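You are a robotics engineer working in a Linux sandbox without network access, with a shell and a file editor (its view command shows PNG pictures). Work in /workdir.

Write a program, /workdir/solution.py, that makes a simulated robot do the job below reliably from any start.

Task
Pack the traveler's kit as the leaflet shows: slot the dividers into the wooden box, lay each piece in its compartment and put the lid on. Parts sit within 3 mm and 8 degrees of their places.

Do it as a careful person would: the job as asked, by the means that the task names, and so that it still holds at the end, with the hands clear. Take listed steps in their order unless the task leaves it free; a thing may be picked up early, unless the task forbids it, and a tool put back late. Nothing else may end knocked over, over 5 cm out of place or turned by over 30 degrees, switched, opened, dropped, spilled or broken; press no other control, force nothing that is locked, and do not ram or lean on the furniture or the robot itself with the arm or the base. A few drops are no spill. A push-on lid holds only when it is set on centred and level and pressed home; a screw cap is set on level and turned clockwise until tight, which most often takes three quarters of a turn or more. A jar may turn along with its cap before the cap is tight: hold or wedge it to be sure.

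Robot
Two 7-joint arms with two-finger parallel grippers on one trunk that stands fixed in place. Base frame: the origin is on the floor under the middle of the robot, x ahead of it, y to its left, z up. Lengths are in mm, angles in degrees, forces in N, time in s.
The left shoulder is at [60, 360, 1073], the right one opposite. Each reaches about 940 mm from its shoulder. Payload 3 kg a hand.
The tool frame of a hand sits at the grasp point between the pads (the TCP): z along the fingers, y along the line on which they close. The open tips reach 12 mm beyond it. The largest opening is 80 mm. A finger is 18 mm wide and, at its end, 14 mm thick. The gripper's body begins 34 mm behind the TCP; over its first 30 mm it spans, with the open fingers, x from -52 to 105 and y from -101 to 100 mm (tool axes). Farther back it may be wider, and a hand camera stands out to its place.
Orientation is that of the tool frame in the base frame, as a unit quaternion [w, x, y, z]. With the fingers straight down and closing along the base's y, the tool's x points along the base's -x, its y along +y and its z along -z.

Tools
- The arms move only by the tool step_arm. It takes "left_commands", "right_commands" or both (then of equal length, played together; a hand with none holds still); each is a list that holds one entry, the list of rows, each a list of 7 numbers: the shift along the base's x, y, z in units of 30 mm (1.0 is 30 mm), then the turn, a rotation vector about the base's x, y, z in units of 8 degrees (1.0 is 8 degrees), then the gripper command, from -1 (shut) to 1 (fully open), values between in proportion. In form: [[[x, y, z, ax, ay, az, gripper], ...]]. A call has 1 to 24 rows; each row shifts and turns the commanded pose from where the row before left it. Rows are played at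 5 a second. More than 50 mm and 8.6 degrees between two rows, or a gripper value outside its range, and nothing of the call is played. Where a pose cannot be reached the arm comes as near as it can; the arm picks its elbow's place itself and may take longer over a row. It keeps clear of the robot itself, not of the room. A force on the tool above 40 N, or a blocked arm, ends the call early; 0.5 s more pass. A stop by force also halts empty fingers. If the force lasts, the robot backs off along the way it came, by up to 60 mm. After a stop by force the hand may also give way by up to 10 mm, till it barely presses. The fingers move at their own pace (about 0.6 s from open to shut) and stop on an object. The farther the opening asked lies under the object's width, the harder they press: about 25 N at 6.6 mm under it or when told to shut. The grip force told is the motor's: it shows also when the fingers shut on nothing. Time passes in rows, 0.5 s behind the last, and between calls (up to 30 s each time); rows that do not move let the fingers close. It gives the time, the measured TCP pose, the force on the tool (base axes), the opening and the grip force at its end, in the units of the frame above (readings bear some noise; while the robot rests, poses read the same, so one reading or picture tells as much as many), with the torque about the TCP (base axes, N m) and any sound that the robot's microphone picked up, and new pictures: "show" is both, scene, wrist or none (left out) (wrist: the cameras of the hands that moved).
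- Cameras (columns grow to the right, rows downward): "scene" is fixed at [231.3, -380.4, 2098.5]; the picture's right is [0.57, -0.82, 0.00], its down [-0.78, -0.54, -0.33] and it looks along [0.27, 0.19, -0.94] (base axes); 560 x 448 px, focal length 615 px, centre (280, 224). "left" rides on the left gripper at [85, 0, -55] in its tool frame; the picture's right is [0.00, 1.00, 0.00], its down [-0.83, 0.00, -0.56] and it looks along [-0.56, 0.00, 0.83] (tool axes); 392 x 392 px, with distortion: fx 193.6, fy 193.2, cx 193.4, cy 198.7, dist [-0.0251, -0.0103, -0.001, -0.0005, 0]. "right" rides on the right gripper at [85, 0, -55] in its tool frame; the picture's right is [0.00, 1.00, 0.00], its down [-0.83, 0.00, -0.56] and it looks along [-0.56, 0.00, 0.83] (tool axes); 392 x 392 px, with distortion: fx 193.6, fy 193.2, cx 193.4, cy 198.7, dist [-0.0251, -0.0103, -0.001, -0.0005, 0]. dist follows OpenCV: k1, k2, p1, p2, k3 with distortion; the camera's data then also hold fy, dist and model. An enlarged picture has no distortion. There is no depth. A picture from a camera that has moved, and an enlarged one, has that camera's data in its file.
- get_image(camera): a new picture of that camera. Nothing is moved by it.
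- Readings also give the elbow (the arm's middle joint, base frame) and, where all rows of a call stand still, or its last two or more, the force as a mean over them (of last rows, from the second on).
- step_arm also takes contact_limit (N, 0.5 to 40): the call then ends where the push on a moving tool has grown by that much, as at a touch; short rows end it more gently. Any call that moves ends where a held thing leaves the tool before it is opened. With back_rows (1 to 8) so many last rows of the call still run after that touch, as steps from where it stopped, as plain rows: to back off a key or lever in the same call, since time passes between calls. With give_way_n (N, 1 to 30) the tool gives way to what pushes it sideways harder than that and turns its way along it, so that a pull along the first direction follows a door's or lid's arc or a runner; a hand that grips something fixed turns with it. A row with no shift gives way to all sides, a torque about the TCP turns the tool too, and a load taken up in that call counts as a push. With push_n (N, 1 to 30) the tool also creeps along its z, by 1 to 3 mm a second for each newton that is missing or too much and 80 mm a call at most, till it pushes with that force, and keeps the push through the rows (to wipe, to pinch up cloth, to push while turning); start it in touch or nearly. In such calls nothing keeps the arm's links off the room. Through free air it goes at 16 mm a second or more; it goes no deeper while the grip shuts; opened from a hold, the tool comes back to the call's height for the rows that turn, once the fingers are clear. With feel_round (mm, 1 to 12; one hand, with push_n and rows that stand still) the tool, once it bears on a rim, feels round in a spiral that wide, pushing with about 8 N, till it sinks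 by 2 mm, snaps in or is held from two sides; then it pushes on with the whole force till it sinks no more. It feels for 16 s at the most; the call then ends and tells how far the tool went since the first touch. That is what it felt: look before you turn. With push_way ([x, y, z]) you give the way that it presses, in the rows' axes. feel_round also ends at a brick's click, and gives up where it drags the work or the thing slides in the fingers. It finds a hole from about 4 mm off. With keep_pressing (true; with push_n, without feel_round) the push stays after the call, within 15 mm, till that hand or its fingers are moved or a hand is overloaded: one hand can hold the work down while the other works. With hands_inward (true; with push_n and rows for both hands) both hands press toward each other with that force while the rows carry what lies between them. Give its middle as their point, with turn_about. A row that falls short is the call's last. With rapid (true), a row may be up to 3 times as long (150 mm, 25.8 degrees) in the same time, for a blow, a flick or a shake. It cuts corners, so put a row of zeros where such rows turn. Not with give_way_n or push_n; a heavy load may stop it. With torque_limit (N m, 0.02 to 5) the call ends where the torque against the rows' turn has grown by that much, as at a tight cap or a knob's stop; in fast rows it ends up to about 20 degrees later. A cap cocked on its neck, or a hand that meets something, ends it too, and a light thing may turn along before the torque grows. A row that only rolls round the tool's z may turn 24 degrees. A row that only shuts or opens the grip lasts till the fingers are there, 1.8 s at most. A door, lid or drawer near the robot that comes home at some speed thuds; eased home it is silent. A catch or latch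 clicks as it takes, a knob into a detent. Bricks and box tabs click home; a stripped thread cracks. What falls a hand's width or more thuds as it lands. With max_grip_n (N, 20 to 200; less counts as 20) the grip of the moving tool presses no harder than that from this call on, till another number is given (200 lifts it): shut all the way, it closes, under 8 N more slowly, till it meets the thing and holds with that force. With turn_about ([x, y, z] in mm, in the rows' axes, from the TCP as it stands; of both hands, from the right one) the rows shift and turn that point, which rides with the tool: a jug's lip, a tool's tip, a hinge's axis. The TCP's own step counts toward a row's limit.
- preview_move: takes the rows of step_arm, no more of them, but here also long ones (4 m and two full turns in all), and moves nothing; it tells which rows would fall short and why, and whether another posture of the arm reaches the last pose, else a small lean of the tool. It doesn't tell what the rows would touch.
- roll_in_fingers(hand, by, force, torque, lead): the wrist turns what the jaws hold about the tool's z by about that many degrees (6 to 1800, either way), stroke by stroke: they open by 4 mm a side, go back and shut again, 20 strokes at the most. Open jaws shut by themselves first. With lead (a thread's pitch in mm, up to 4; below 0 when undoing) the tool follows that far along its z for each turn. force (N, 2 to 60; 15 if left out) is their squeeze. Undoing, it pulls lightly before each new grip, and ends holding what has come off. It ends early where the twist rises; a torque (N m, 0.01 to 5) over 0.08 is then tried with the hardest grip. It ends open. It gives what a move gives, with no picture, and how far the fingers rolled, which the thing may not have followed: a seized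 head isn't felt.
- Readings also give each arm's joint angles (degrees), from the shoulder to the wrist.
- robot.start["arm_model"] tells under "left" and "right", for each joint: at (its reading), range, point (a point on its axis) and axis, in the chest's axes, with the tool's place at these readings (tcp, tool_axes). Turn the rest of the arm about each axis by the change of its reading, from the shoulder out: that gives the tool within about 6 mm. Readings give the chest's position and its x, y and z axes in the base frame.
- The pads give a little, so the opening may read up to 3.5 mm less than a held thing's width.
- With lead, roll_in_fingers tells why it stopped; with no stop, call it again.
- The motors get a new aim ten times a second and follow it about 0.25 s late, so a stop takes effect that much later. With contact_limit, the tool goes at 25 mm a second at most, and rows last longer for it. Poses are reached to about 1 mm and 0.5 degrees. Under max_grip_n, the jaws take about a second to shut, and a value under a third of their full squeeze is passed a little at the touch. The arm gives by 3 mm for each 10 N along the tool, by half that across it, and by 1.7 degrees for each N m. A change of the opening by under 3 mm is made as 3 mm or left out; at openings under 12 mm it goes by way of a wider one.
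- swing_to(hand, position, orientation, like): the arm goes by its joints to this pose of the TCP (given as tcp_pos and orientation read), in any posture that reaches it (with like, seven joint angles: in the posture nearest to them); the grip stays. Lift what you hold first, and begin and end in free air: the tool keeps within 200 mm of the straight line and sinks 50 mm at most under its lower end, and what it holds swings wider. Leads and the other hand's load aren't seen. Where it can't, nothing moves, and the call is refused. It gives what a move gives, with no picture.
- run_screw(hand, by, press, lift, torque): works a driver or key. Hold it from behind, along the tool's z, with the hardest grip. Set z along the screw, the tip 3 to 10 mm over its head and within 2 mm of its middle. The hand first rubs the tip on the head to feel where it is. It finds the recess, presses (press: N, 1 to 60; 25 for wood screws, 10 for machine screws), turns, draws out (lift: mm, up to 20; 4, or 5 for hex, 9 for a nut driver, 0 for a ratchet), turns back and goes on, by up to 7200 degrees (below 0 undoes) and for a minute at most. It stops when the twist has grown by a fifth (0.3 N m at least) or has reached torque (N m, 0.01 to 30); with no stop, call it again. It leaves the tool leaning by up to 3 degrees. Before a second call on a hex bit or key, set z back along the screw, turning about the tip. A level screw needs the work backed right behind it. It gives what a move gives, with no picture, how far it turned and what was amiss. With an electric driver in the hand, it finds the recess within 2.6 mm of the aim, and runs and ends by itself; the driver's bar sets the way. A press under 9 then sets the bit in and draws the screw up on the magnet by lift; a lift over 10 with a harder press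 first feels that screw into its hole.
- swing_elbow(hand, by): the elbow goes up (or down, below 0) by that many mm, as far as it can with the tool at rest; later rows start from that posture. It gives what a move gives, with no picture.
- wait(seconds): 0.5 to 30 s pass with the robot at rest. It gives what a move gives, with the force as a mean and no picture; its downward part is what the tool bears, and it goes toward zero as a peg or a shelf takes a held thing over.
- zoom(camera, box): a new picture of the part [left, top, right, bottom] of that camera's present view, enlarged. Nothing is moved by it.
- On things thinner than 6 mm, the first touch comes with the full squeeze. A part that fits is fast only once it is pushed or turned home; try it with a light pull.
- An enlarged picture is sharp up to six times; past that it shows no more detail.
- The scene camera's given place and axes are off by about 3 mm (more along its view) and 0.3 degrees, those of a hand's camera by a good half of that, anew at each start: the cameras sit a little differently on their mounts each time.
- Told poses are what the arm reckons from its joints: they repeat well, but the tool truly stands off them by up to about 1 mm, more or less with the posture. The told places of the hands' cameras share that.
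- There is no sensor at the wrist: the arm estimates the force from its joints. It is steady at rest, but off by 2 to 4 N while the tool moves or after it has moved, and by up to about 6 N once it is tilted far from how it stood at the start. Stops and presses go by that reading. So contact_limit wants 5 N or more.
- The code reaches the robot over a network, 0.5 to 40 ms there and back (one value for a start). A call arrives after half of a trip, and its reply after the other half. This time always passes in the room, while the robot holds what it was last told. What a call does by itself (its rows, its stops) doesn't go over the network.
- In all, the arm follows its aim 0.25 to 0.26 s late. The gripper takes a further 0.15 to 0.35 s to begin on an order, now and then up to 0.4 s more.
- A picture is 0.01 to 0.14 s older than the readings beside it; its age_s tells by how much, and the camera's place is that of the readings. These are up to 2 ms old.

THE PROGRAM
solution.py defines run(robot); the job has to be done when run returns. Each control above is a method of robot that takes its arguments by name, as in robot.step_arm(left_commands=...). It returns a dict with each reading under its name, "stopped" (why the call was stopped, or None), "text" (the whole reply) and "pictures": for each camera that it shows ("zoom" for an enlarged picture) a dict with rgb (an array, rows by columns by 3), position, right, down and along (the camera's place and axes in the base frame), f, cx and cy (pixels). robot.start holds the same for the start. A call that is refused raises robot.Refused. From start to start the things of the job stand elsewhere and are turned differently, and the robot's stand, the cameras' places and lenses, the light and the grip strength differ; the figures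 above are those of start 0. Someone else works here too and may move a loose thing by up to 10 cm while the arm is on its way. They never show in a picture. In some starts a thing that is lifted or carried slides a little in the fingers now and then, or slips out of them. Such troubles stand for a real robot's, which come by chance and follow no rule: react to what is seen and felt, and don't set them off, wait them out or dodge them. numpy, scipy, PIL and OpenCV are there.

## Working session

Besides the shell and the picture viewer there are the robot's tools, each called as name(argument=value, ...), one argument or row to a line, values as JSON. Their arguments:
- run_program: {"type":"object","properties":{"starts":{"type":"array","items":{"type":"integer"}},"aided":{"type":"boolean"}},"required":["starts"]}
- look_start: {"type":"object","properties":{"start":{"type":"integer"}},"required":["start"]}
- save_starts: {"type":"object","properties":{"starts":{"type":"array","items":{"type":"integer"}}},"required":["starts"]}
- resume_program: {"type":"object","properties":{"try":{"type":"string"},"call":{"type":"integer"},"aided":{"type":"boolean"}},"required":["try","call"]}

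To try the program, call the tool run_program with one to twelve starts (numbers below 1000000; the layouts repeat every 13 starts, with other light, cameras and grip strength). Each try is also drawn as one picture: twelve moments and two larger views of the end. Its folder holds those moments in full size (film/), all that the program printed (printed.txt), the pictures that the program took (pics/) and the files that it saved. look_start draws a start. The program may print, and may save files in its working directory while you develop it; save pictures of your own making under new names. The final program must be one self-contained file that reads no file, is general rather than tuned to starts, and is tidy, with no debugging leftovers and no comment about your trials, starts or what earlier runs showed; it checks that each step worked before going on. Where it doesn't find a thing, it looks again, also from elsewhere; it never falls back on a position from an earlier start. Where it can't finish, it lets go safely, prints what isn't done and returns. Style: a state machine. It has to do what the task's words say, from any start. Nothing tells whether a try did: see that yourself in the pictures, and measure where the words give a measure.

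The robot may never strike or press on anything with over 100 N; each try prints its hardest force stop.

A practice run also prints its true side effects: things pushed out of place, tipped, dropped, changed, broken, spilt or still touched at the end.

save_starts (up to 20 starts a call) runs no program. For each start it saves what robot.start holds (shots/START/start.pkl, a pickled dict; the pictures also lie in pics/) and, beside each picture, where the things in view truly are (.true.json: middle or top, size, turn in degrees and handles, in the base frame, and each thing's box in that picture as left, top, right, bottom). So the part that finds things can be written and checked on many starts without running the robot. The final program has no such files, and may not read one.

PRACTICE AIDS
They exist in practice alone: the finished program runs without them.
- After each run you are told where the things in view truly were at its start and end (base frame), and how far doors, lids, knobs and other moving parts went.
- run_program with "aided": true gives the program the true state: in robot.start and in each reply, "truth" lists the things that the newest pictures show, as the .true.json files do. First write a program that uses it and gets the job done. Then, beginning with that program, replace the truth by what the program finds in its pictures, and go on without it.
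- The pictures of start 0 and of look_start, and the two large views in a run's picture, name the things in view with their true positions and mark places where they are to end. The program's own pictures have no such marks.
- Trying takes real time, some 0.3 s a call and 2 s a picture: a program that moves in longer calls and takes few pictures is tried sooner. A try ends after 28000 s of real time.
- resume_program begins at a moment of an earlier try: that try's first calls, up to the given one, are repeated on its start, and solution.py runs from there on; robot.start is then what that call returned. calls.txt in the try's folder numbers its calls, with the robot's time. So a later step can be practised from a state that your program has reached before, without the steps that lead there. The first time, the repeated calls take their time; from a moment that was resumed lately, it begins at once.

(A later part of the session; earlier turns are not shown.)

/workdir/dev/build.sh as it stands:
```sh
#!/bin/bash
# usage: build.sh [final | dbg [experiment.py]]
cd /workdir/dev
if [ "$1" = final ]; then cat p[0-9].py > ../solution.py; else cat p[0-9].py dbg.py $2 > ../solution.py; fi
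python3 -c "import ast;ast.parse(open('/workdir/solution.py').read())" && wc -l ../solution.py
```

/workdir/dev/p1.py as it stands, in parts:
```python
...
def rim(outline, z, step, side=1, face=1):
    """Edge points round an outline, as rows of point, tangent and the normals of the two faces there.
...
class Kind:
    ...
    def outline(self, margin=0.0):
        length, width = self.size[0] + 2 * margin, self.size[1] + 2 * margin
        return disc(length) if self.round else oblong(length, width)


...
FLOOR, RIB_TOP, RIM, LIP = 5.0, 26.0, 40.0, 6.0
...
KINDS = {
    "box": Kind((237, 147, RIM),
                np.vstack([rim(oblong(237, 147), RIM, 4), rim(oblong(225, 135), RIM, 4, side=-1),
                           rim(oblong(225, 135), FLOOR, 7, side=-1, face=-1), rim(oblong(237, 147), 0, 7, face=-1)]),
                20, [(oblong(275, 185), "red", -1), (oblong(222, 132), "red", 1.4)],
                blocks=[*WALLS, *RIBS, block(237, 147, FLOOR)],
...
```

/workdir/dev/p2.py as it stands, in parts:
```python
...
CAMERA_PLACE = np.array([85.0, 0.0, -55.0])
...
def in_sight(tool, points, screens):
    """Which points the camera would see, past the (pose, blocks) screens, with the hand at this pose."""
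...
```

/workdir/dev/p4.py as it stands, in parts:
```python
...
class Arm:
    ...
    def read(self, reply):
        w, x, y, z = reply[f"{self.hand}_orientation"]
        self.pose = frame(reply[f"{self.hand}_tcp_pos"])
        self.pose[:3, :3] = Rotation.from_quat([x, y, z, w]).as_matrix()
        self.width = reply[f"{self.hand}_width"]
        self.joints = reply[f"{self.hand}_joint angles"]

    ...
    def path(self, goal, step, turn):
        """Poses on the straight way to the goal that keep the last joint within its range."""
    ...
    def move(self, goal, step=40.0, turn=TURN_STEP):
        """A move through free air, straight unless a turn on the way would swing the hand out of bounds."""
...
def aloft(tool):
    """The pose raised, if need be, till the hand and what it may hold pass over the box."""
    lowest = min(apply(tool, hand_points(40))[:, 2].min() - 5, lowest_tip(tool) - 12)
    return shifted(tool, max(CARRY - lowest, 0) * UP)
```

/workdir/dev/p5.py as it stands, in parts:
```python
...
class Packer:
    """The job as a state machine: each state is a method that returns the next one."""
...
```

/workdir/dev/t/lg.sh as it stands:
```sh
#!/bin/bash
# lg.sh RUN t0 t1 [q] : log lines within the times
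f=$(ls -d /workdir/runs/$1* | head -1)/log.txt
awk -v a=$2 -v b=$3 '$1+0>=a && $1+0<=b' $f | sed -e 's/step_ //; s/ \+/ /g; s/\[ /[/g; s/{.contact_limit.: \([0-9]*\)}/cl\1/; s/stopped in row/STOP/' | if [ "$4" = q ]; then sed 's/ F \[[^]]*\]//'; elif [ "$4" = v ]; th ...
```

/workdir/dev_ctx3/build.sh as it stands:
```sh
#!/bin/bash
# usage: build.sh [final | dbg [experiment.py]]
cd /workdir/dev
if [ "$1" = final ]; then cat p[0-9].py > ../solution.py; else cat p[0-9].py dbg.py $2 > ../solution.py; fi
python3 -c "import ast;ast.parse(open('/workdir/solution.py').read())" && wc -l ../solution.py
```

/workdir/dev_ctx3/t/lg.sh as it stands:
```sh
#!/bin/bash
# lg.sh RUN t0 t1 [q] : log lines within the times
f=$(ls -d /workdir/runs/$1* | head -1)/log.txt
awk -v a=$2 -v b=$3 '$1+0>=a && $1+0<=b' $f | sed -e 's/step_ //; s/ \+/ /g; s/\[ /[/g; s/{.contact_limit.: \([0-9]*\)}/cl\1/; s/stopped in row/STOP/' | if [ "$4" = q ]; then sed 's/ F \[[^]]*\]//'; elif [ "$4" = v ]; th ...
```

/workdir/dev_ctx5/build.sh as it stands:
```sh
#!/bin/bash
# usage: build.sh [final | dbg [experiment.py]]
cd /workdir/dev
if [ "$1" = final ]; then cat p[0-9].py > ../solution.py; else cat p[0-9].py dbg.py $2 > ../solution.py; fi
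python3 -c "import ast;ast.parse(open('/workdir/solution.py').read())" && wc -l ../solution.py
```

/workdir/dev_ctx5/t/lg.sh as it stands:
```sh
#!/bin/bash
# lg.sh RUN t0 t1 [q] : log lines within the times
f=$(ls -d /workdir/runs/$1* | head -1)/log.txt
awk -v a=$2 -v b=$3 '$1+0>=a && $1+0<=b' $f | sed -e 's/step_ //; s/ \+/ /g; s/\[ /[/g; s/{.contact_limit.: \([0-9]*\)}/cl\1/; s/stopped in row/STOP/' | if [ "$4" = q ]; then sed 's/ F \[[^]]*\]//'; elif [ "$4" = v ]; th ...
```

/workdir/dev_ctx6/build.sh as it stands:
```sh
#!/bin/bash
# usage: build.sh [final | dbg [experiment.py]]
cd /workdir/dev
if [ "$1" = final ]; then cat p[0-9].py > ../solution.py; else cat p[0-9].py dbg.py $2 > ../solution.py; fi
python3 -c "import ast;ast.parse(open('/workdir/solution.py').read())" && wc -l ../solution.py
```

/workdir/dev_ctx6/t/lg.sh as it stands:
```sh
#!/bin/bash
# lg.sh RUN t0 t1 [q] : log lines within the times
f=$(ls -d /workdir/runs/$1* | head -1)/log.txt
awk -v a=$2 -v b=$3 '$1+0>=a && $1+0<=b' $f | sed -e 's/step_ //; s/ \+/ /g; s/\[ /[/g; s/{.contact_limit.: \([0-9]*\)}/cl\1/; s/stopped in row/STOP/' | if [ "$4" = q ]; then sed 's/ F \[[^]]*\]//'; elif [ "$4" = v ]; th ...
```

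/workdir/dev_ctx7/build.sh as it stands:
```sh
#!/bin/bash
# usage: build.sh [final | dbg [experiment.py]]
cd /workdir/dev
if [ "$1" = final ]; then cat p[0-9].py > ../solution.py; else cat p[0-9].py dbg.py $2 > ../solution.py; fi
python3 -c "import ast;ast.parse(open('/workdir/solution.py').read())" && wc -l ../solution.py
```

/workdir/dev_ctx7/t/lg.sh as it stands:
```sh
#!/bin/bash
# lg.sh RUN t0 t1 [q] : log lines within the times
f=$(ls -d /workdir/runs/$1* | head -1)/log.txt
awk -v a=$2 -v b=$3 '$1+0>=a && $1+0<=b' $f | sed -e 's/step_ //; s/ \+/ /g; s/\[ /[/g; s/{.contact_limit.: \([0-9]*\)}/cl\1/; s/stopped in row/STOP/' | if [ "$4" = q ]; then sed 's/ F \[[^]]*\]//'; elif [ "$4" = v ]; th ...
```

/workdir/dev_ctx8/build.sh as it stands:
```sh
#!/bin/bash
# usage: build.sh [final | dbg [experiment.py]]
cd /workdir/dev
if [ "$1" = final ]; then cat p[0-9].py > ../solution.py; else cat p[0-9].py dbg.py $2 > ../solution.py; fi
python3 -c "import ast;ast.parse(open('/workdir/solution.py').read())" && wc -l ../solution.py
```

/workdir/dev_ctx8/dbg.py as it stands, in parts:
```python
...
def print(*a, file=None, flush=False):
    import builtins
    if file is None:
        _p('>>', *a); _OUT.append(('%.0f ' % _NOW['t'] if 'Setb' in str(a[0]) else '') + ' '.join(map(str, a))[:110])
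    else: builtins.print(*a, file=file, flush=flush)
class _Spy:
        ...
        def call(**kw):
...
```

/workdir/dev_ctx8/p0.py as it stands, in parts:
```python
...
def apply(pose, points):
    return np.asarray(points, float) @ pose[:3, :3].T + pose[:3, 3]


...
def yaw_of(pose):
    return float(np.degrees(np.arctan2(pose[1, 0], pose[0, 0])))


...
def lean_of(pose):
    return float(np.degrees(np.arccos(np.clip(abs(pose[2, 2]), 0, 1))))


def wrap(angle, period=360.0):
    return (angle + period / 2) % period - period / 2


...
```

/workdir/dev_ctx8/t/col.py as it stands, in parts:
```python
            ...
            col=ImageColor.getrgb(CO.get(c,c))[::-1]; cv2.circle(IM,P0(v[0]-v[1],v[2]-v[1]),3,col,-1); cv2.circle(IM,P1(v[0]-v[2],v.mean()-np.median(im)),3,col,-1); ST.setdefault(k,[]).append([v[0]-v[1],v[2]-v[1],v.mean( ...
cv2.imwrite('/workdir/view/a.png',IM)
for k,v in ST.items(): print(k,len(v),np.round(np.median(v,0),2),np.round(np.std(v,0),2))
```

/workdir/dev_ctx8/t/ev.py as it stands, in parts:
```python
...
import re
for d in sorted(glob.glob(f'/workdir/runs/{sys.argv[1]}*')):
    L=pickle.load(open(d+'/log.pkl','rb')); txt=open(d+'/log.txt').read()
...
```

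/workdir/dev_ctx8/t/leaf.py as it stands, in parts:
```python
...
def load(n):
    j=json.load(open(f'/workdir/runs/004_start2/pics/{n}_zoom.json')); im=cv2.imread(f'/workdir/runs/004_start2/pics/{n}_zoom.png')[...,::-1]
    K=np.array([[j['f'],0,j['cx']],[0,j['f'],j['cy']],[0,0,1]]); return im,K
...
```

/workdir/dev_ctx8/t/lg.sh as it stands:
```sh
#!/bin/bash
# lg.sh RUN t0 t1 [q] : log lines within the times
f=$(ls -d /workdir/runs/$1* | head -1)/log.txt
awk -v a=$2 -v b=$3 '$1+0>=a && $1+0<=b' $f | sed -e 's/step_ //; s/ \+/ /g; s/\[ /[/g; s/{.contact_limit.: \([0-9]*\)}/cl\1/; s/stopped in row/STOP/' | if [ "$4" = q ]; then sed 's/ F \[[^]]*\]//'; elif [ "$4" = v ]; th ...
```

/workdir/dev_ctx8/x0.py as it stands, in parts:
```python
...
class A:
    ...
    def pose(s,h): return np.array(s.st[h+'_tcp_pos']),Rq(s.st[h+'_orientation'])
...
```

```bash
cd /workdir && cat > dev/t/zs.py <<'E'
# zs.py RUN call... : montage of a run's own zoom pictures
import sys,cv2,glob,json,numpy as np
d=glob.glob(f'/workdir/runs/{sys.argv[1]}*')[0]; S=int(sys.argv[2]); C=int(sys.argv[3]); ims=[]
for c in sys.argv[4:]:
    f=glob.glob(f'{d}/pics/{int(c):03d}_*.png')[0]; im=cv2.resize(cv2.imread(f),(S,S),interpolation=cv2.INTER_AREA)
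    cv2.putText(im,c,(4,16),0,.55,(0,255,255),2); ims.append(im)
while len(ims)%C: ims.append(0*ims[0])
cv2.imwrite('/workdir/view/a.png',np.vstack([np.hstack(ims[i:i+C]) for i in range(0,len(ims),C)]))
E
grep zoom runs/033_start1002/calls.txt | tail -27 | awk '{printf "%s:%s ", $1,$2}'; python3 dev/t/zs.py 033_start1002 330 4 $(grep zoom runs/033_start1002/calls.txt | tail -26 | head -12 | awk '{print $1}')
```

```text
761:925.8 771:941.5 781:956.2 782:956.2 791:967.9 792:967.9 801:979.6 802:979.7 824:1012.9 827:1016.0 832:1022.4 840:1035.5 850:1049.9 851:1049.9 860:1061.7 861:1061.7 879:1091.0 883:1095.6 887:1099.4 895:1112.1 905:1126.6 906:1126.7 915:1138.4 916:1138.5 925:1150.1 926:1150.2 936:1163.4 Traceback (most recent call last):
  File "/workdir/dev/t/zs.py", line 5, in <module>
    f=glob.glob(f'{d}/pics/{int(c):03d}_*.png')[0]; im=cv2.resize(cv2.imread(f),(S,S),interpolation=cv2.INTER_AREA)
      ~~~~~~~~~~~~~~~~~~~~~~~~~~~~~~~~~~~~~~~~~^^^
IndexError: list index out of range
```

View /workdir/view/a.png

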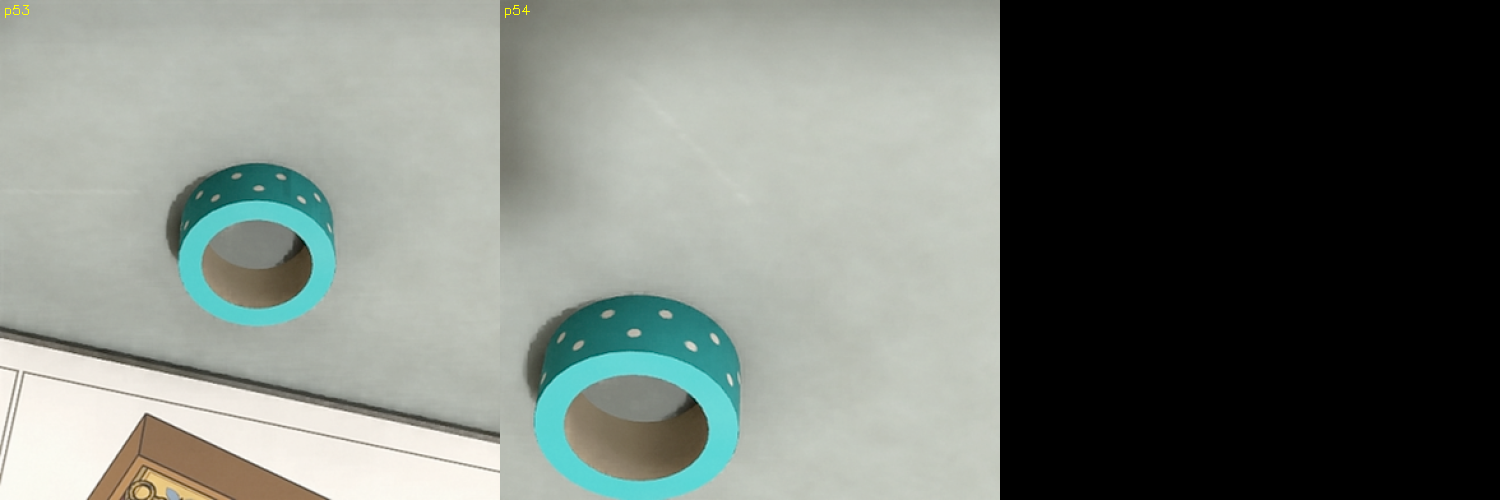

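```bash
cd /workdir && ls runs/033_start1002/pics | grep png | tail -30 | tr '\n' ' '; python3 - <<'E'
import re
s=open('/workdir/dev/t/zs.py').read()
s=s.replace("f=glob.glob(f'{d}/pics/{int(c):03d}_*.png')[0]","f=(glob.glob(f'{d}/pics/{int(c):03d}_*.png')+glob.glob(f'{d}/pics/{int(c)+1:03d}_*.png')+glob.glob(f'{d}/pics/{int(c)-1:03d}_*.png'))[0]")
open('/workdir/dev/t/zs.py','w').write(s)
E
```

```text
799_zoom.png 806_zoom.png 811_zoom.png 816_zoom.png 827_zoom.png 837_zoom.png 838_zoom.png 847_zoom.png 848_zoom.png 857_zoom.png 858_zoom.png 881_zoom.png 884_zoom.png 889_zoom.png 897_zoom.png 908_zoom.png 909_zoom.png 918_zoom.png 919_zoom.png 937_zoom.png 942_zoom.png 946_zoom.png 954_zoom.png 964_zoom.png 965_zoom.png 974_zoom.png 975_zoom.png 984_zoom.png 985_zoom.png 996_zoom.png 
```

```bash
cd /workdir && python3 dev/t/zs.py 033_start1002 310 5 827 837 838 847 848 857 858 908 909 918 919 964 965 984 985; for n in 837 847 857 908 918 964 974 984; do cut -c1-200 runs/033_start1002/pics/${n}_zoom.json; echo; done; sed -n '800,940p' runs/033_start1002/calls.txt | awk '{printf "%s %s %s | ", $1,$2,substr($4,1,2)}'
```

```text
{"position": [539.5, -101.9, 892.8], "right": [0.8142, 0.5806, 0.0018], "down": [0.4802, -0.6752, 0.5599], "along": [0.3264, -0.455, -0.8286], "f": 159.5, "cx": 190.2, "cy": 198.3, "age_s": 0.113}

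{"position": [542.6, -103.8, 892.7], "right": [0.8092, 0.5876, 0.0013], "down": [0.4866, -0.6713, 0.5591], "along": [0.3294, -0.4519, -0.8291], "f": 159.5, "cx": 190.2, "cy": 198.3, "age_s": 0.114}

{"position": [540.9, -100.0, 894.5], "right": [0.8101, 0.5862, -0.0014], "down": [0.4962, -0.6845, 0.5342], "along": [0.3121, -0.4335, -0.8454], "f": 159.5, "cx": 190.2, "cy": 198.3, "age_s": 0.124}

{"position": [540.9, -101.8, 891.9], "right": [0.814, 0.581, -0.0018], "down": [0.4825, -0.6743, 0.5591], "along": [0.3237, -0.4559, -0.8291], "f": 159.5, "cx": 190.2, "cy": 198.3, "age_s": 0.11}

{"position": [545.4, -102.8, 891.5], "right": [0.8139, 0.581, -0.0013], "down": [0.4823, -0.6744, 0.5591], "along": [0.3239, -0.4557, -0.8291], "f": 159.5, "cx": 190.2, "cy": 198.3, "age_s": 0.137}

{"position": [540.2, -101.9, 892.3], "right": [0.812, 0.5836, 0.0024], "down": [0.4831, -0.6746, 0.5582], "along": [0.3274, -0.452, -0.8297], "f": 159.5, "cx": 190.2, "cy": 198.3, "age_s": 0.113}

{"position": [539.7, -97.5, 891.8], "right": [0.8076, 0.5897, 0.0032], "down": [0.4878, -0.671, 0.5583], "along": [0.3314, -0.4494, -0.8296], "f": 159.5, "cx": 190.2, "cy": 198.3, "age_s": 0.117}

{"position": [541.5, -97.3, 889.2], "right": [0.8064, 0.5914, 0.0048], "down": [0.48, -0.6592, 0.5789], "along": [0.3454, -0.4645, -0.8154], "f": 159.5, "cx": 190.2, "cy": 198.3, "age_s": 0.111}

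800 979.6 wa | 801 979.6 zo | 802 979.7 zo | 803 982.2 st | 804 983.0 st | 805 985.0 st | 806 986.2 st | 807 987.8 st | 808 988.9 st | 809 989.6 st | 810 991.9 st | 811 993.8 st | 812 994.5 st | 813 995.4 st | 814 997.3 st | 815 998.8 st | 816 1001.2 st | 817 1001.9 st | 818 1004.3 st | 819 1006.6 st | 820 1007.7 st | 821 1010.9 st | 822 1011.9 sw | 823 1012.9 wa | 824 1012.9 zo | 825 1015.0 st | 826 1016.0 wa | 827 1016.0 zo | 828 1017.7 st | 829 1019.8 sw | 830 1021.4 st | 831 1022.4 wa | 832 1022.4 zo | 833 1025.7 st | 834 1026.8 st | 835 1029.1 st | 836 1031.7 st | 837 1032.5 st | 838 1034.5 st | 839 1035.5 wa | 840 1035.5 zo | 841 1036.7 st | 842 1038.4 st | 843 1039.5 st | 844 1040.8 st | 845 1042.1 st | 846 1042.8 st | 847 1046.0 st | 848 1048.9 st | 849 1049.9 wa | 850 1049.9 zo | 851 1049.9 zo | 852 1052.5 st | 853 1053.2 st | 854 1055.0 st | 855 1056.3 st | 856 1057.8 st | 857 1058.8 st | 858 1060.7 st | 859 1061.7 wa | 860 1061.7 zo | 861 1061.7 zo | 862 1065.0 st | 863 1066.1 st | 864 1067.0 st | 865 1069.1 st | 866 1071.2 st | 867 1071.9 st | 868 1073.0 st | 869 1074.9 st | 870 1076.4 st | 871 1078.7 st | 872 1079.4 st | 873 1081.8 st | 874 1084.1 st | 875 1085.2 st | 876 1088.3 st | 877 1090.0 sw | 878 1091.0 wa | 879 1091.0 zo | 880 1093.1 st | 881 1094.6 sw | 882 1095.6 wa | 883 1095.6 zo | 884 1097.5 st | 885 1098.4 st | 886 1099.4 wa | 887 1099.4 zo | 888 1102.6 st | 889 1103.7 st | 890 1106.0 st | 891 1108.5 st | 892 1109.2 st | 893 1111.1 st | 894 1112.1 wa | 895 1112.1 zo | 896 1113.3 st | 897 1115.0 st | 898 1116.1 st | 899 1117.4 st | 900 1118.7 st | 901 1119.5 st | 902 1122.6 st | 903 1125.6 st | 904 1126.6 wa | 905 1126.6 zo | 906 1126.7 zo | 907 1129.4 st | 908 1130.1 st | 909 1131.8 st | 910 1133.2 st | 911 1134.8 st | 912 1135.5 st | 913 1137.4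 st | 914 1138.4 wa | 915 1138.4 zo | 916 1138.5 zo | 917 1141.2 st | 918 1141.9 st | 919 1143.7 st | 920 1144.9 st | 921 1146.5 st | 922 1147.2 st | 923 1149.1 st | 924 1150.1 wa | 925 1150.1 zo | 926 1150.2 zo | 927 1152.7 st | 928 1153.4 st | 929 1155.5 st | 930 1156.4 st | 931 1158.7 st | 932 1160.0 st | 933 1161.3 st | 934 1162.4 st | 935 1163.4 wa | 936 1163.4 zo | 937 1164.8 st | 938 1167.3 st | 939 1169.6 st | 940 1170.4 sw | 
```

View /workdir/view/a.png

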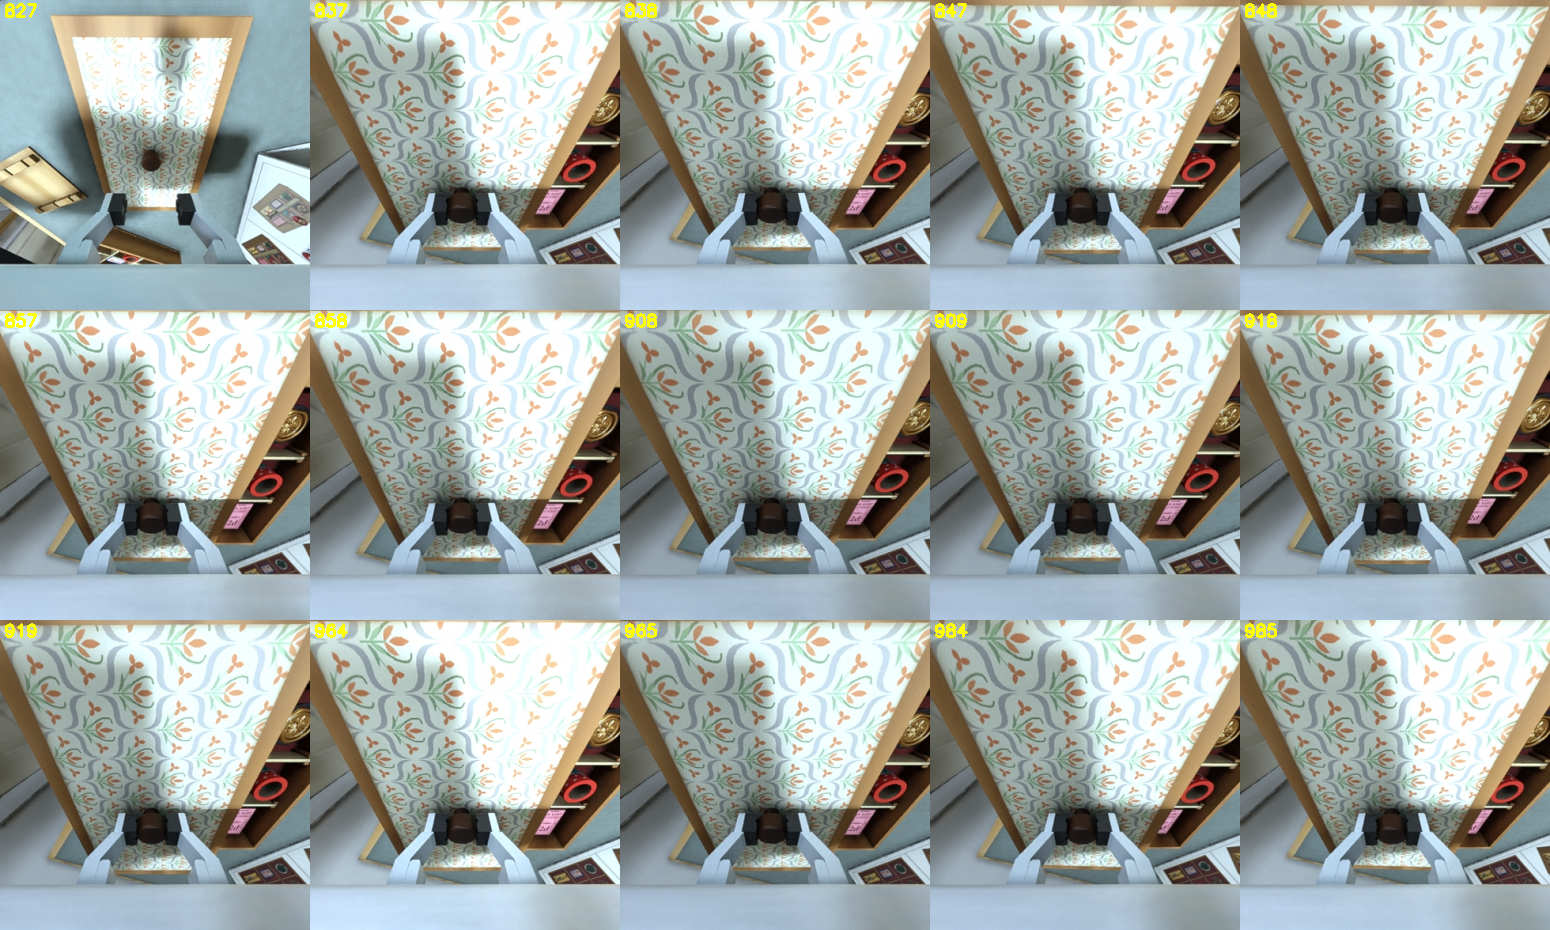

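```bash
cd /workdir && cat > dev/xlid.py <<'E'

def experiment(robot):
    st = dict(robot.r.wait(seconds=0.5)); st['pictures'] = {h: robot.get_image(camera=h)['pictures'][h] for h in ('left', 'right')}
    robot.start = st
    P = Packer(robot); P.todo = ['lid']; P.arm = P.right
    P.arm.move(aloft(P.arm.aim))
    state = P.survey
    while state:
        try: state = state()
        except (Setback, robot.Refused) as e:
            print(f"Setback: {e}."); state = P.recover
    print(P.todo)
E
dev/build.sh dbg xlid.py
```

```text
2150 ../solution.py
```

resume_program(
  try="033_start1002",
  call=744,
  aided=true,
)

```text
start 1002: the program ran to its end; ended at 903 s after 2 calls; force stops 0; side effects: none; picture: runs/035_start1002/film.png
truly, at the start (base frame, mm): keepsake box middle [795.0, -131.0, 760.0], turned -92.0 degrees; long divider middle [671.0, 136.0, 755.0], turned -79.0 degrees; short divider middle [605.0, 123.0, 755.0], turned -79.0 degrees; short divider middle [638.0, 130.0, 755.0], turned -79.0 degrees; bee seal tin middle [896.0, -335.0, 748.0], turned 111.0 degrees; tree seal tin middle [833.0, -459.0, 748.0], turned 161.0 degrees; teal washi tape middle [913.0, -122.0, 747.0], turned 162.0 degrees; postage stamp box middle [613.0, -37.0, 748.0], turned -133.0 degrees; pink ticket bundle middle [627.0, -424.0, 748.0], turned 36.0 degrees; manila tag bundle middle [781.0, -364.0, 747.0], turned -44.0 degrees; red washi tape middle [600.0, -257.0, 747.0], turned -128.0 degrees; little brass key middle [671.0, -240.0, 753.0], turned -73.0 degrees; keepsake box lid middle [824.0, 148.0, 756.0], turned -105.0 degrees; divider rest middle [638.0, 130.0, 746.0], turned -79.0 degrees; key rest middle [670.0, -239.0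, 745.0], turned -73.0 degrees; teal box inner wall middle [735.0, 327.0, 741.0], turned to -0.0 degrees (shut 90.0, open 0.0)
truly, at the end (base frame, mm): keepsake box middle [692.0, -127.0, 760.0], turned -54.0 degrees; long divider middle [692.0, -128.0, 756.0], turned -54.0 degrees; short divider middle [706.0, -147.0, 756.0], turned -144.0 degrees; short divider middle [666.0, -91.0, 756.0], turned -144.0 degrees; bee seal tin middle [676.0, -43.0, 753.0], turned -55.0 degrees; tree seal tin middle [618.0, -82.0, 753.0], turned -55.0 degrees; teal washi tape middle [713.0, -98.0, 752.0], turned 111.0 degrees; postage stamp box middle [658.0, -139.0, 753.0], turned -54.0 degrees; pink ticket bundle middle [760.0, -164.0, 753.0], turned -54.0 degrees; manila tag bundle middle [705.0, -204.0, 752.0], turned -54.0 degrees; red washi tape middle [714.0, -99.0, 767.0], turned 28.0 degrees; little brass key middle [705.0, -203.0, 762.0], turned -54.0 degrees; keepsake box lid middle [824.0, 148.0, 756.0], turned -105.0 degrees; divider rest middle [637.0, 130.0, 746.0], turned -79.0 degrees; key rest middle [636.0, -243.0, 745.0], turned -74.0 degrees; leaflet middle [1054.0, -100.0, 873.0], turned -90.0 degrees
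truly, parts that move: teal box inner wall turns from 90 (shut) to 0 (open) degrees: -0 at the start, -0 to -0 on the way, -0 at the end; teal box left front ear turns from 90 (shut) to 0 (open) degrees: -0 at the start, -0 to -0 on the way, -0 at the end; teal box left side turns from 90 (shut) to 0 (open) degrees: 0 at the start, 0 to 0 on the way, 0 at the end; teal box left back ear turns from 90 (shut) to 0 (open) degrees: 0 at the start, 0 to 0 on the way, 0 at the end; teal box wall top turns from 90 (shut) to 0 (open) degrees: -0 at the start, -0 to -0 on the way, -0 at the end
ight')}
                                                               ~~~~~~~~~~~~~~~^^^^^^^^^^
  File "solution.py", line 2044, in call
    w, x, y, z = rep[h + '_orientation']; R = Rotation.from_quat([x, y, z, w]).as_matrix()
                 ~~~^^^^^^^^^^^^^^^^^^^^
KeyError: 'right_orientation'

pics 0 cpu 0
```

```bash
cd /workdir && sed -i "s/robot.get_image(camera=h)/robot.r.get_image(camera=h)/; s/P.todo = \['lid'\]; P.arm = P.right/P.todo = ['lid']; P.arm = P.right; P.unchecked = ['bee tin']/" dev/xlid.py && dev/build.sh dbg xlid.py
```

```text
2150 ../solution.py
```

resume_program(
  try="033_start1002",
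  call=744,
  aided=true,
)

```text
start 1002: the program ran to its end; ended at 1038 s after 107 calls; force stops 0; side effects: none; picture: runs/036_start1002/film.png
truly, at the start (base frame, mm): keepsake box middle [795.0, -131.0, 760.0], turned -92.0 degrees; long divider middle [671.0, 136.0, 755.0], turned -79.0 degrees; short divider middle [605.0, 123.0, 755.0], turned -79.0 degrees; short divider middle [638.0, 130.0, 755.0], turned -79.0 degrees; bee seal tin middle [896.0, -335.0, 748.0], turned 111.0 degrees; tree seal tin middle [833.0, -459.0, 748.0], turned 161.0 degrees; teal washi tape middle [913.0, -122.0, 747.0], turned 162.0 degrees; postage stamp box middle [613.0, -37.0, 748.0], turned -133.0 degrees; pink ticket bundle middle [627.0, -424.0, 748.0], turned 36.0 degrees; manila tag bundle middle [781.0, -364.0, 747.0], turned -44.0 degrees; red washi tape middle [600.0, -257.0, 747.0], turned -128.0 degrees; little brass key middle [671.0, -240.0, 753.0], turned -73.0 degrees; keepsake box lid middle [824.0, 148.0, 756.0], turned -105.0 degrees; divider rest middle [638.0, 130.0, 746.0], turned -79.0 degrees; key rest middle [670.0, -239.0, 745.0], turned -73.0 degrees; teal box inner wall middle [735.0, 327.0, 741.0], turned to -0.0 degrees (shut 90.0, open 0.0)
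truly, at the end (base frame, mm): keepsake box middle [692.0, -127.0, 760.0], turned -54.0 degrees; long divider middle [692.0, -128.0, 756.0], turned -54.0 degrees; short divider middle [706.0, -147.0, 756.0], turned -144.0 degrees; short divider middle [666.0, -91.0, 756.0], turned -144.0 degrees; bee seal tin middle [673.0, -42.0, 753.0], turned -54.0 degrees; tree seal tin middle [618.0, -82.0, 753.0], turned -55.0 degrees; postage stamp box middle [658.0, -139.0, 753.0], turned -54.0 degrees; pink ticket bundle middle [761.0, -164.0, 753.0], turned -54.0 degrees; manila tag bundle middle [705.0, -204.0, 752.0], turned -54.0 degrees; red washi tape middle [714.0, -99.0, 767.0], turned 28.0 degrees; keepsake box lid middle [692.0, -126.0, 790.0], turned -54.0 degrees; key rest middle [636.0, -243.0, 745.0], turned -74.0 degrees; teal box left front ear middle [607.0, 387.0, 741.0], turned to -0.0 degrees (shut 90.0, open 0.0); teal box left side middle [606.0, 489.0, 741.0], turned to 0.0 degrees (shut 90.0, open 0.0); teal box left back ear middle [607.0, 590.0, 741.0], turned to 0.0 degrees (shut 90.0, open 0.0); teal box front wall middle [735.0, 387.0, 741.0], turned to -0.0 degrees (shut 90.0, open 0.0)
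truly, parts that move: teal box inner wall turns from 90 (shut) to 0 (open) degrees: -0 at the start, -0 to -0 on the way, -0 at the end; teal box left front ear turns from 90 (shut) to 0 (open) degrees: -0 at the start, -0 to -0 on the way, -0 at the end; teal box left side turns from 90 (shut) to 0 (open) degrees: 0 at the start, 0 to 0 on the way, 0 at the end; teal box wall top turns from 90 (shut) to 0 (open) degrees: -0 at the start, -0 to -0 on the way, -0 at the end; teal box left back ear turns from 90 (shut) to 0 (open) degrees: 0 at the start, 0 to 0 on the way, 0 at the end; teal box front wall turns from 90 (shut) to 0 (open) degrees: -0 at the start, -0 to -0 on the way, -0 at the end
946 bee  [0.8 2.1] 0
[]
pics 21 cpu 8
```

```bash
cd /workdir && W=200 dev/t/lg.sh 036_start1002 935 1040 v | cut -c1-170; W=200 dev/t/lg.sh 036_start1002 1005 1030 | grep '#'
```

```text
 946.3 fit7 box v[6] q0.92 [690.9 -127.9 740.6] -54.5/0.0 moved [0.1 -0.2 0.6] 0.0 err [-1.1 -0.9 0.6] -0.5 tilt 0
 946.3 fit8 box v[7] q0.94 [691. -128.1 740.6] -54.5/0.0 moved [0.3 -0.1 0. ] 0.0 err [-1. -1.1 0.6] -0.5 tilt 0
 946.3 ident9 bee tin v[8] q0.78 [675. -42.8 745.6] -54.5/0.0 moved [0.8 2.1 0. ] 0.0 err [-1. 0.2 0.6] 0.5 tilt 0
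 946.3 ident10 bee tin v[9] q0.73 [675. -42.8 745.6] -54.5/0.0 moved [0.8 2.1 0. ] 0.0 err [-1. 0.2 0.6] 0.5 tilt 0
 946.3 ident11 bee tin v[9] q0.74 [675. -42.8 745.6] -54.0/0.0 moved [-1. 1.2 0. ] -54.0 err [-1. 0.2 0.6] 1.0 tilt 0
 946.3 off bee tin [0.8 2.1 0. ] 0.0 lean 0.0
 946.3 >> 946 bee [0.8 2.1] 0
 946.3 STATE drag bee tin
 955.8 STATE choose bee tin
 955.8 STATE verify bee tin
 960.5 fit12 box v[10] q0.92 [690.8 -128. 740.3] -54.5/0.0 moved [0.1 -0.1 0.3] -0.0 err [-1.2 -1. 0.3] -0.5 tilt 0
 960.5 fit13 box v[11] q0.94 [691. -128.3 740.3] -54.5/0.0 moved [0.3 -0. 0. ] 0.0 err [-1. -1.3 0.3] -0.5 tilt 0
 960.5 ident14 bee tin v[12] q0.78 [672.6 -42.9 745.3] -54.5/0.0 moved [-0.6 0.2 0. ] 0.0 err [-0.4 0.1 0.3] -0.5 tilt 0
 960.5 ident15 bee tin v[13] q0.75 [672.6 -42.9 745.3] -54.5/0.0 moved [-0.6 0.2 0. ] 0.0 err [-0.4 0.1 0.3] -0.5 tilt 0
 960.5 ident16 bee tin v[13] q0.73 [672.6 -42.9 745.3] -54.0/0.0 moved [-1.4 1.1 0. ] -54.0 err [-0.4 0.1 0.3] 0.0 tilt 0
 960.5 off bee tin [-0.6 0.2 0. ] 0.0 lean 0.0
 960.5 STATE choose bee tin
 960.5 STATE plan_packing lid
 985.8 fit17 lid v[14] q0.91 [825.4 147.1 740.7] 75.1/0.0 moved [0.1 -2. 0.7] 0.1 err [1.4 -0.9 -9.8] -179.9 tilt 0
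 985.8 fit18 lid v[15] q0.89 [824.5 148.3 740.7] 75.0/0.0 moved [1.1 -0.7 0.7] -0.0 err [0.5 0.3 -9.8] -180.0 tilt 0
 985.8 fit19 lid v[16] q0.97 [823.6 147.9 740. ] 75.1/0.0 moved [0.4 0.1 -0. ] 0.1 err [-0.4 -0.1 -10.5] -179.9 tilt 0
 985.8 cal [0.07 -1.14 0.08] [-0.11 0.16 -0. ] 0.92 err [0.5 -0.5 -10.5] -179.9 tilt 0
 985.8 STATE plan_packing lid
 985.8 STATE fetch lid
1001.6 fit20 lid v[17] q0.99 [824.5 147.7 740. ] 75.1/0.0 moved [0.2 0.1 0. ] 0.0 err [0.5 -0.3 -10.5] -179.9 tilt 0
1006.9 STATE fit_lid lid
1016.0 held21 lid v[18] q0.67 [592.1 -173. 809.3] 125.5/0.2 moved [-4.8 -0.4 0.2] 0.0 err [3.1 -4.1 -10.2] 179.5 tilt 0
1016.0 slip xyz [-4.8 0.4 -0.2] pitch 0.0
1016.0 fit22 box v[19] q0.78 [695.3 -129.6 740.1] -54.2/0.0 moved [3.8 2.7 0.1] 0.2 err [3.3 -2.6 0.1] -0.2 tilt 0
1024.7 STATE verify_lid lid
1029.9 fit23 lid v[20] q0.96 [692.6 -126.6 774. ] 125.6/0.2 moved [4. 0.4 -0. ] -0.2 err [0.6 -0.6 -10.5] 179.6 tilt 0
1029.9 STATE choose lid
1029.9 STATE finish lid
1038.0 >> []
1005.6 #81 l n1 [824.2, 147.8, 768.1] yaw -104.9 lean 0.0 w 21.1 F [-0.1, 0.9, 0.4] 
1006.9 #82 l n4 [824.3, 147.6, 783.3] yaw -104.9 lean 0.0 w 21.1 F [0.5, -0.4, -2.9] 
1008.2 #83 l n4 [824.2, 148.0, 836.4] yaw -104.9 lean 0.0 w 21.1 F [1.0, -0.3, -2.0] 
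1008.9 #84 l n1 [809.4, 147.6, 836.7] yaw -104.9 lean 0.0 w 21.1 F [1.9, -0.4, -1.8] 
1012.0 #85 l n13 [693.8, -19.1, 836.5] yaw -78.6 lean 0.3 w 21.1 F [0.8, 0.8, -3.3] 
1015.0 #86 l n12 [589.4, -168.9, 836.9] yaw -54.3 lean 0.3 w 21.1 F [1.1, -1.3, -2.4] 
1018.6 #90 l n10 [691.7, -126.3, 817.7] yaw -54.4 lean 0.2 w 21.1 F [1.1, -0.3, -3.8] 
1019.3 #91 l n1 [692.0, -126.1, 812.3] yaw -54.4 lean 0.2 w 21.1 F [2.3, 0.3, -2.6] 
1021.5 #92 l n7 [691.7, -126.7, 801.8] yaw -54.4 lean 0.1 w 21.1 F [2.1, -0.9, -1.6] cl9 STOP 7 (left hand): the force on the tool changed by as much as was asked; the commanded pose now lies on the r
1022.4 #93 l n2 [691.8, -126.7, 801.8] yaw -54.4 lean 0.1 w 21.1 F [0.2, 1.0, 3.2] cl9 
1024.7 #94 l n3 [691.7, -126.7, 801.8] yaw -54.4 lean 0.1 w 38.3 F [2.2, -0.6, -2.2] 
1026.0 #95 l n4 [691.4, -125.9, 827.5] yaw -54.4 lean 0.1 w 38.3 F [0.9, -1.0, -2.3] 
1027.8 #96 l n4 [691.8, -125.9, 929.9] yaw -54.3 lean 0.0 w 79.9 F [1.9, 0.1, -3.0] 
1028.9 #97 l n3 [670.6, -109.8, 929.3] yaw -37.4 lean 0.1 w 79.9 F [2.0, 0.2, -1.5] 
```

```bash
cd /workdir && cat > dev/t/lidstat.py <<'E'
exec(open('/workdir/dev/t/lib.py').read())
import os
def sharp(tool,pose,edges,screens):
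    pts,tan=apply(pose,edges[:,:3]),edges[:,3:6]@pose[:3,:3].T
    rays=pts-apply(tool,CAMERA_PLACE)
    w=(100*rays[:,2]/np.linalg.norm(np.cross(tan,rays),axis=1)/np.linalg.norm(rays,axis=1))**2
    return (w*in_sight(tool,pts,screens))@np.abs(edges[:,3:5])
for r in sorted(sum([glob.glob(f'/workdir/runs/{a}_*') for a in sys.argv[1:]],[])):
    if not os.path.exists(r+'/log.pkl'): continue
    L=pickle.load(open(r+'/log.pkl','rb')); F=L['fits']
    for i,f in enumerate(F):
        if f['kind']=='held' and f['name']=='lid' and i+1<len(F) and F[i+1]['name']=='box':
            def err(f,n):
                T=[t for t in L['pics'][f['views'][-1]]['truth'] or [] if t['name']==n and 'size' in t]
                if not T: return np.full(3,np.nan)
                e=apply(f['out'],(0,0,10))[:2]-T[0]['centre'][:2]; return np.r_[e@F[i+1]['out'][:2,:2],wrap(yaw_of(f['out'])-T[0]['yaw'],180)]
            h=f['held']; a=wrap(np.degrees(np.arctan2(h[1,0],-h[0,0])),180); e1,e2=err(f,'keepsake box lid'),err(F[i+1],'keepsake box')
            s=sharp(f['tool'],F[i+1]['out'],rim(KINDS['box'].outline(),RIM,4),[(f['out'],KINDS['lid'].blocks)])
            print(os.path.basename(r)[:3],os.path.basename(r)[9:].ljust(4),'a %4.0f lean %2.0f'%(a,lean_of(f['tool'])),'lid q%.2f'%f['q'],e1.round(1),'box q%.2f'%F[i+1]['q'],e2.round(1),'net',(e1-e2).round(1),'sharp',s.round(1))
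E
python3 dev/t/lidstat.py 026 027 028 029 031 032 034 036
```

```text
026 26   a  -80 lean 16 lid q0.88 [ 1.2 -0.9  0. ] box q0.97 [ 1.2 -0.3  0.2] net [-0.  -0.6 -0.2] sharp [6.7 4.9]
026 28   a  -90 lean 22 lid q0.98 [-0.9  0.7 -0.6] box q0.92 [-0.9  0.4 -0.4] net [-0.1  0.3 -0.2] sharp [5.8 5.6]
026 35   a  -71 lean 16 lid q0.87 [0.4 1.6 0.3] box q1.00 [-0.3  0.  -0.4] net [0.8 1.6 0.8] sharp [9.3 3.3]
026 37   a  -81 lean 22 lid q0.95 [1.4 0.5 0.1] box q0.95 [1.2 0.  0.2] net [ 0.2  0.4 -0.1] sharp [7.  5.9]
026 40   a  -32 lean 22 lid q0.96 [-1.2 -0.8 -0.4] box q0.96 [-0.5 -1.4 -0. ] net [-0.7  0.6 -0.4] sharp [4.9 4. ]
026 46   a  -71 lean 22 lid q0.99 [-1.8  0.5  0.5] box q0.89 [-0.8  0.5  0.5] net [-1.  -0.1 -0. ] sharp [2.4 4.9]
027 31   a  -81 lean 22 lid q0.96 [-0.9 -1.  -0.4] box q0.96 [-0.4 -0.6  0.2] net [-0.5 -0.4 -0.7] sharp [9.1 4.2]
027 36   a  -80 lean 16 lid q0.95 [ 0.3 -0.3 -0.3] box q0.99 [ 0.9 -0.1  0.1] net [-0.6 -0.2 -0.4] sharp [6.  4.8]
027 38   a   90 lean 16 lid q0.85 [-1.1 -0.3 -0.3] box q0.98 [-1.1 -0.4 -0.2] net [-0.   0.  -0.1] sharp [11.2  4.6]
027 48   a  -71 lean 16 lid q0.90 [ 1.2 -1.6 -0.4] box q0.99 [ 1.  -1.4 -0.5] net [ 0.2 -0.2  0.1] sharp [8.6 3.2]
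027 48   a  -71 lean 16 lid q0.94 [ 0.5 -0.9  0.2] box q1.00 [ 1.1 -1.6 -0.5] net [-0.6  0.7  0.7] sharp [8.6 3.2]
028 43   a   82 lean 34 lid q0.95 [-0.6  1.   0.5] box q0.97 [-0.5  1.1 -0.3] net [-0.1 -0.1  0.8] sharp [6.2 4.7]
028 43   a   82 lean 34 lid q0.98 [-0.4  0.4 -0.3] box q0.96 [-0.4  1.3 -0.4] net [-0.  -0.9  0.1] sharp [6.4 5. ]
028 45   a  -90 lean 22 lid q0.92 [-0.7  0.2 -0. ] box q0.93 [-0.5  0.2 -0.3] net [-0.2  0.   0.3] sharp [0.  5.8]
029 42   a  -71 lean 22 lid q0.98 [-0.4 -1.2  0.4] box q0.95 [-0.9 -1.4 -0.5] net [0.4 0.2 1. ] sharp [4.3 5.1]
029 47   a  -24 lean 34 lid q0.97 [-1.1 -0.3  0.1] box q0.97 [-0.8 -0.8  0.5] net [-0.3  0.5 -0.4] sharp [4.2 1.5]
029 55   a  -81 lean 22 lid q0.97 [-0.3 -1.1 -0.2] box q0.96 [-0.9 -0.2  0.1] net [ 0.7 -0.9 -0.3] sharp [8.1 3.2]
029 56   a   53 lean 28 lid q0.93 [-0.5  0.2 -0.3] box q0.97 [-1.2 -0.3  0.7] net [ 0.7  0.5 -1. ] sharp [3.4 1.2]
031 60   a  -81 lean 22 lid q0.98 [ 0.1 -0.6  0.6] box q0.98 [ 0.6  0.5 -0.2] net [-0.5 -1.   0.8] sharp [4.8 4.8]
031 61   a  -81 lean 22 lid q0.98 [-0.2  0.8  0.4] box q1.00 [-0.1  1.   0. ] net [-0.  -0.1  0.4] sharp [2.5 5.3]
031 62   a  -80 lean 16 lid q0.95 [-0.1  0.2  0.6] box q0.95 [-0.  -0.   0.5] net [-0.1  0.2  0.1] sharp [5.6 4.7]
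031 63   a  -81 lean 22 lid q0.97 [0.1 1.  0.3] box q0.97 [ 0.4  0.4 -0.2] net [-0.3  0.6  0.5] sharp [10.5  4.2]
031 64   a  -80 lean 16 lid q0.85 [-0.4 -0.9  0.3] box q0.98 [-0.3  0.2 -0.3] net [-0.  -1.2  0.5] sharp [7.5 4.4]
031 65   a   90 lean 16 lid q0.86 [-1.2  0.2  0. ] box q0.94 [-0.5  1.2  0. ] net [-0.7 -1.  -0. ] sharp [10.8  5.1]
031 67   a  -90 lean 22 lid q0.98 [-1.1  0.3 -0. ] box q0.92 [-0.4  0.8 -0.1] net [-0.7 -0.4  0. ] sharp [5.7 5.6]
032 66   a  -20 lean  8 lid q0.98 [-0.4  0.7  0.1] box q0.93 [-0.2  0.3  0.5] net [-0.2  0.4 -0.4] sharp [0.7 0.8]
032 68   a  -72 lean 22 lid q0.98 [-0.6 -1.1  0.1] box q0.99 [-0.5 -0.5 -0.1] net [-0.1 -0.6  0.2] sharp [3.7 5.5]
032 69   a   82 lean 34 lid q0.94 [ 1.3 -0.2 -0.6] box q0.96 [ 1.  -0.3  0.3] net [ 0.2  0.1 -0.9] sharp [6.3 4.7]
032 70   a  -81 lean 22 lid q0.98 [-0.8 -0.4  0.2] box q0.95 [-0.1 -0.1  0.2] net [-0.7 -0.3  0. ] sharp [9.1 4.2]
032 71   a  -71 lean 16 lid q0.96 [-0.3  0.3 -0.2] box q0.96 [-1.   1.6  0.3] net [ 0.7 -1.3 -0.5] sharp [2.5 4.8]
032 72   a  -71 lean 22 lid q0.98 [-0.2 -0.7  0.1] box q0.93 [ 0.1 -1.2 -0.1] net [-0.3  0.5  0.3] sharp [2.2 5.1]
032 73   a  -81 lean 22 lid q0.99 [-0.  -0.8  0.3] box q0.94 [ 0.  -0.5  0.1] net [-0.1 -0.3  0.2] sharp [4.9 4.9]
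032 74   a  -71 lean 16 lid q0.95 [-0.4  0.8  0.2] box q1.00 [-0.1  0.7  0.4] net [-0.3  0.1 -0.2] sharp [9.2 3.2]
034 1002 a  -80 lean  8 lid q0.90 [-0.3 -0.8 -0.3] box q0.97 [ 0.6 -0.9 -0.5] net [-0.9  0.1  0.3] sharp [0.  6.1]
036 1002 a   -0 lean  0 lid q0.67 [ 5.1  0.2 -0.5] box q0.78 [ 4.   1.1 -0.2] net [ 1.1 -1.  -0.2] sharp [0.3 0.2]
```

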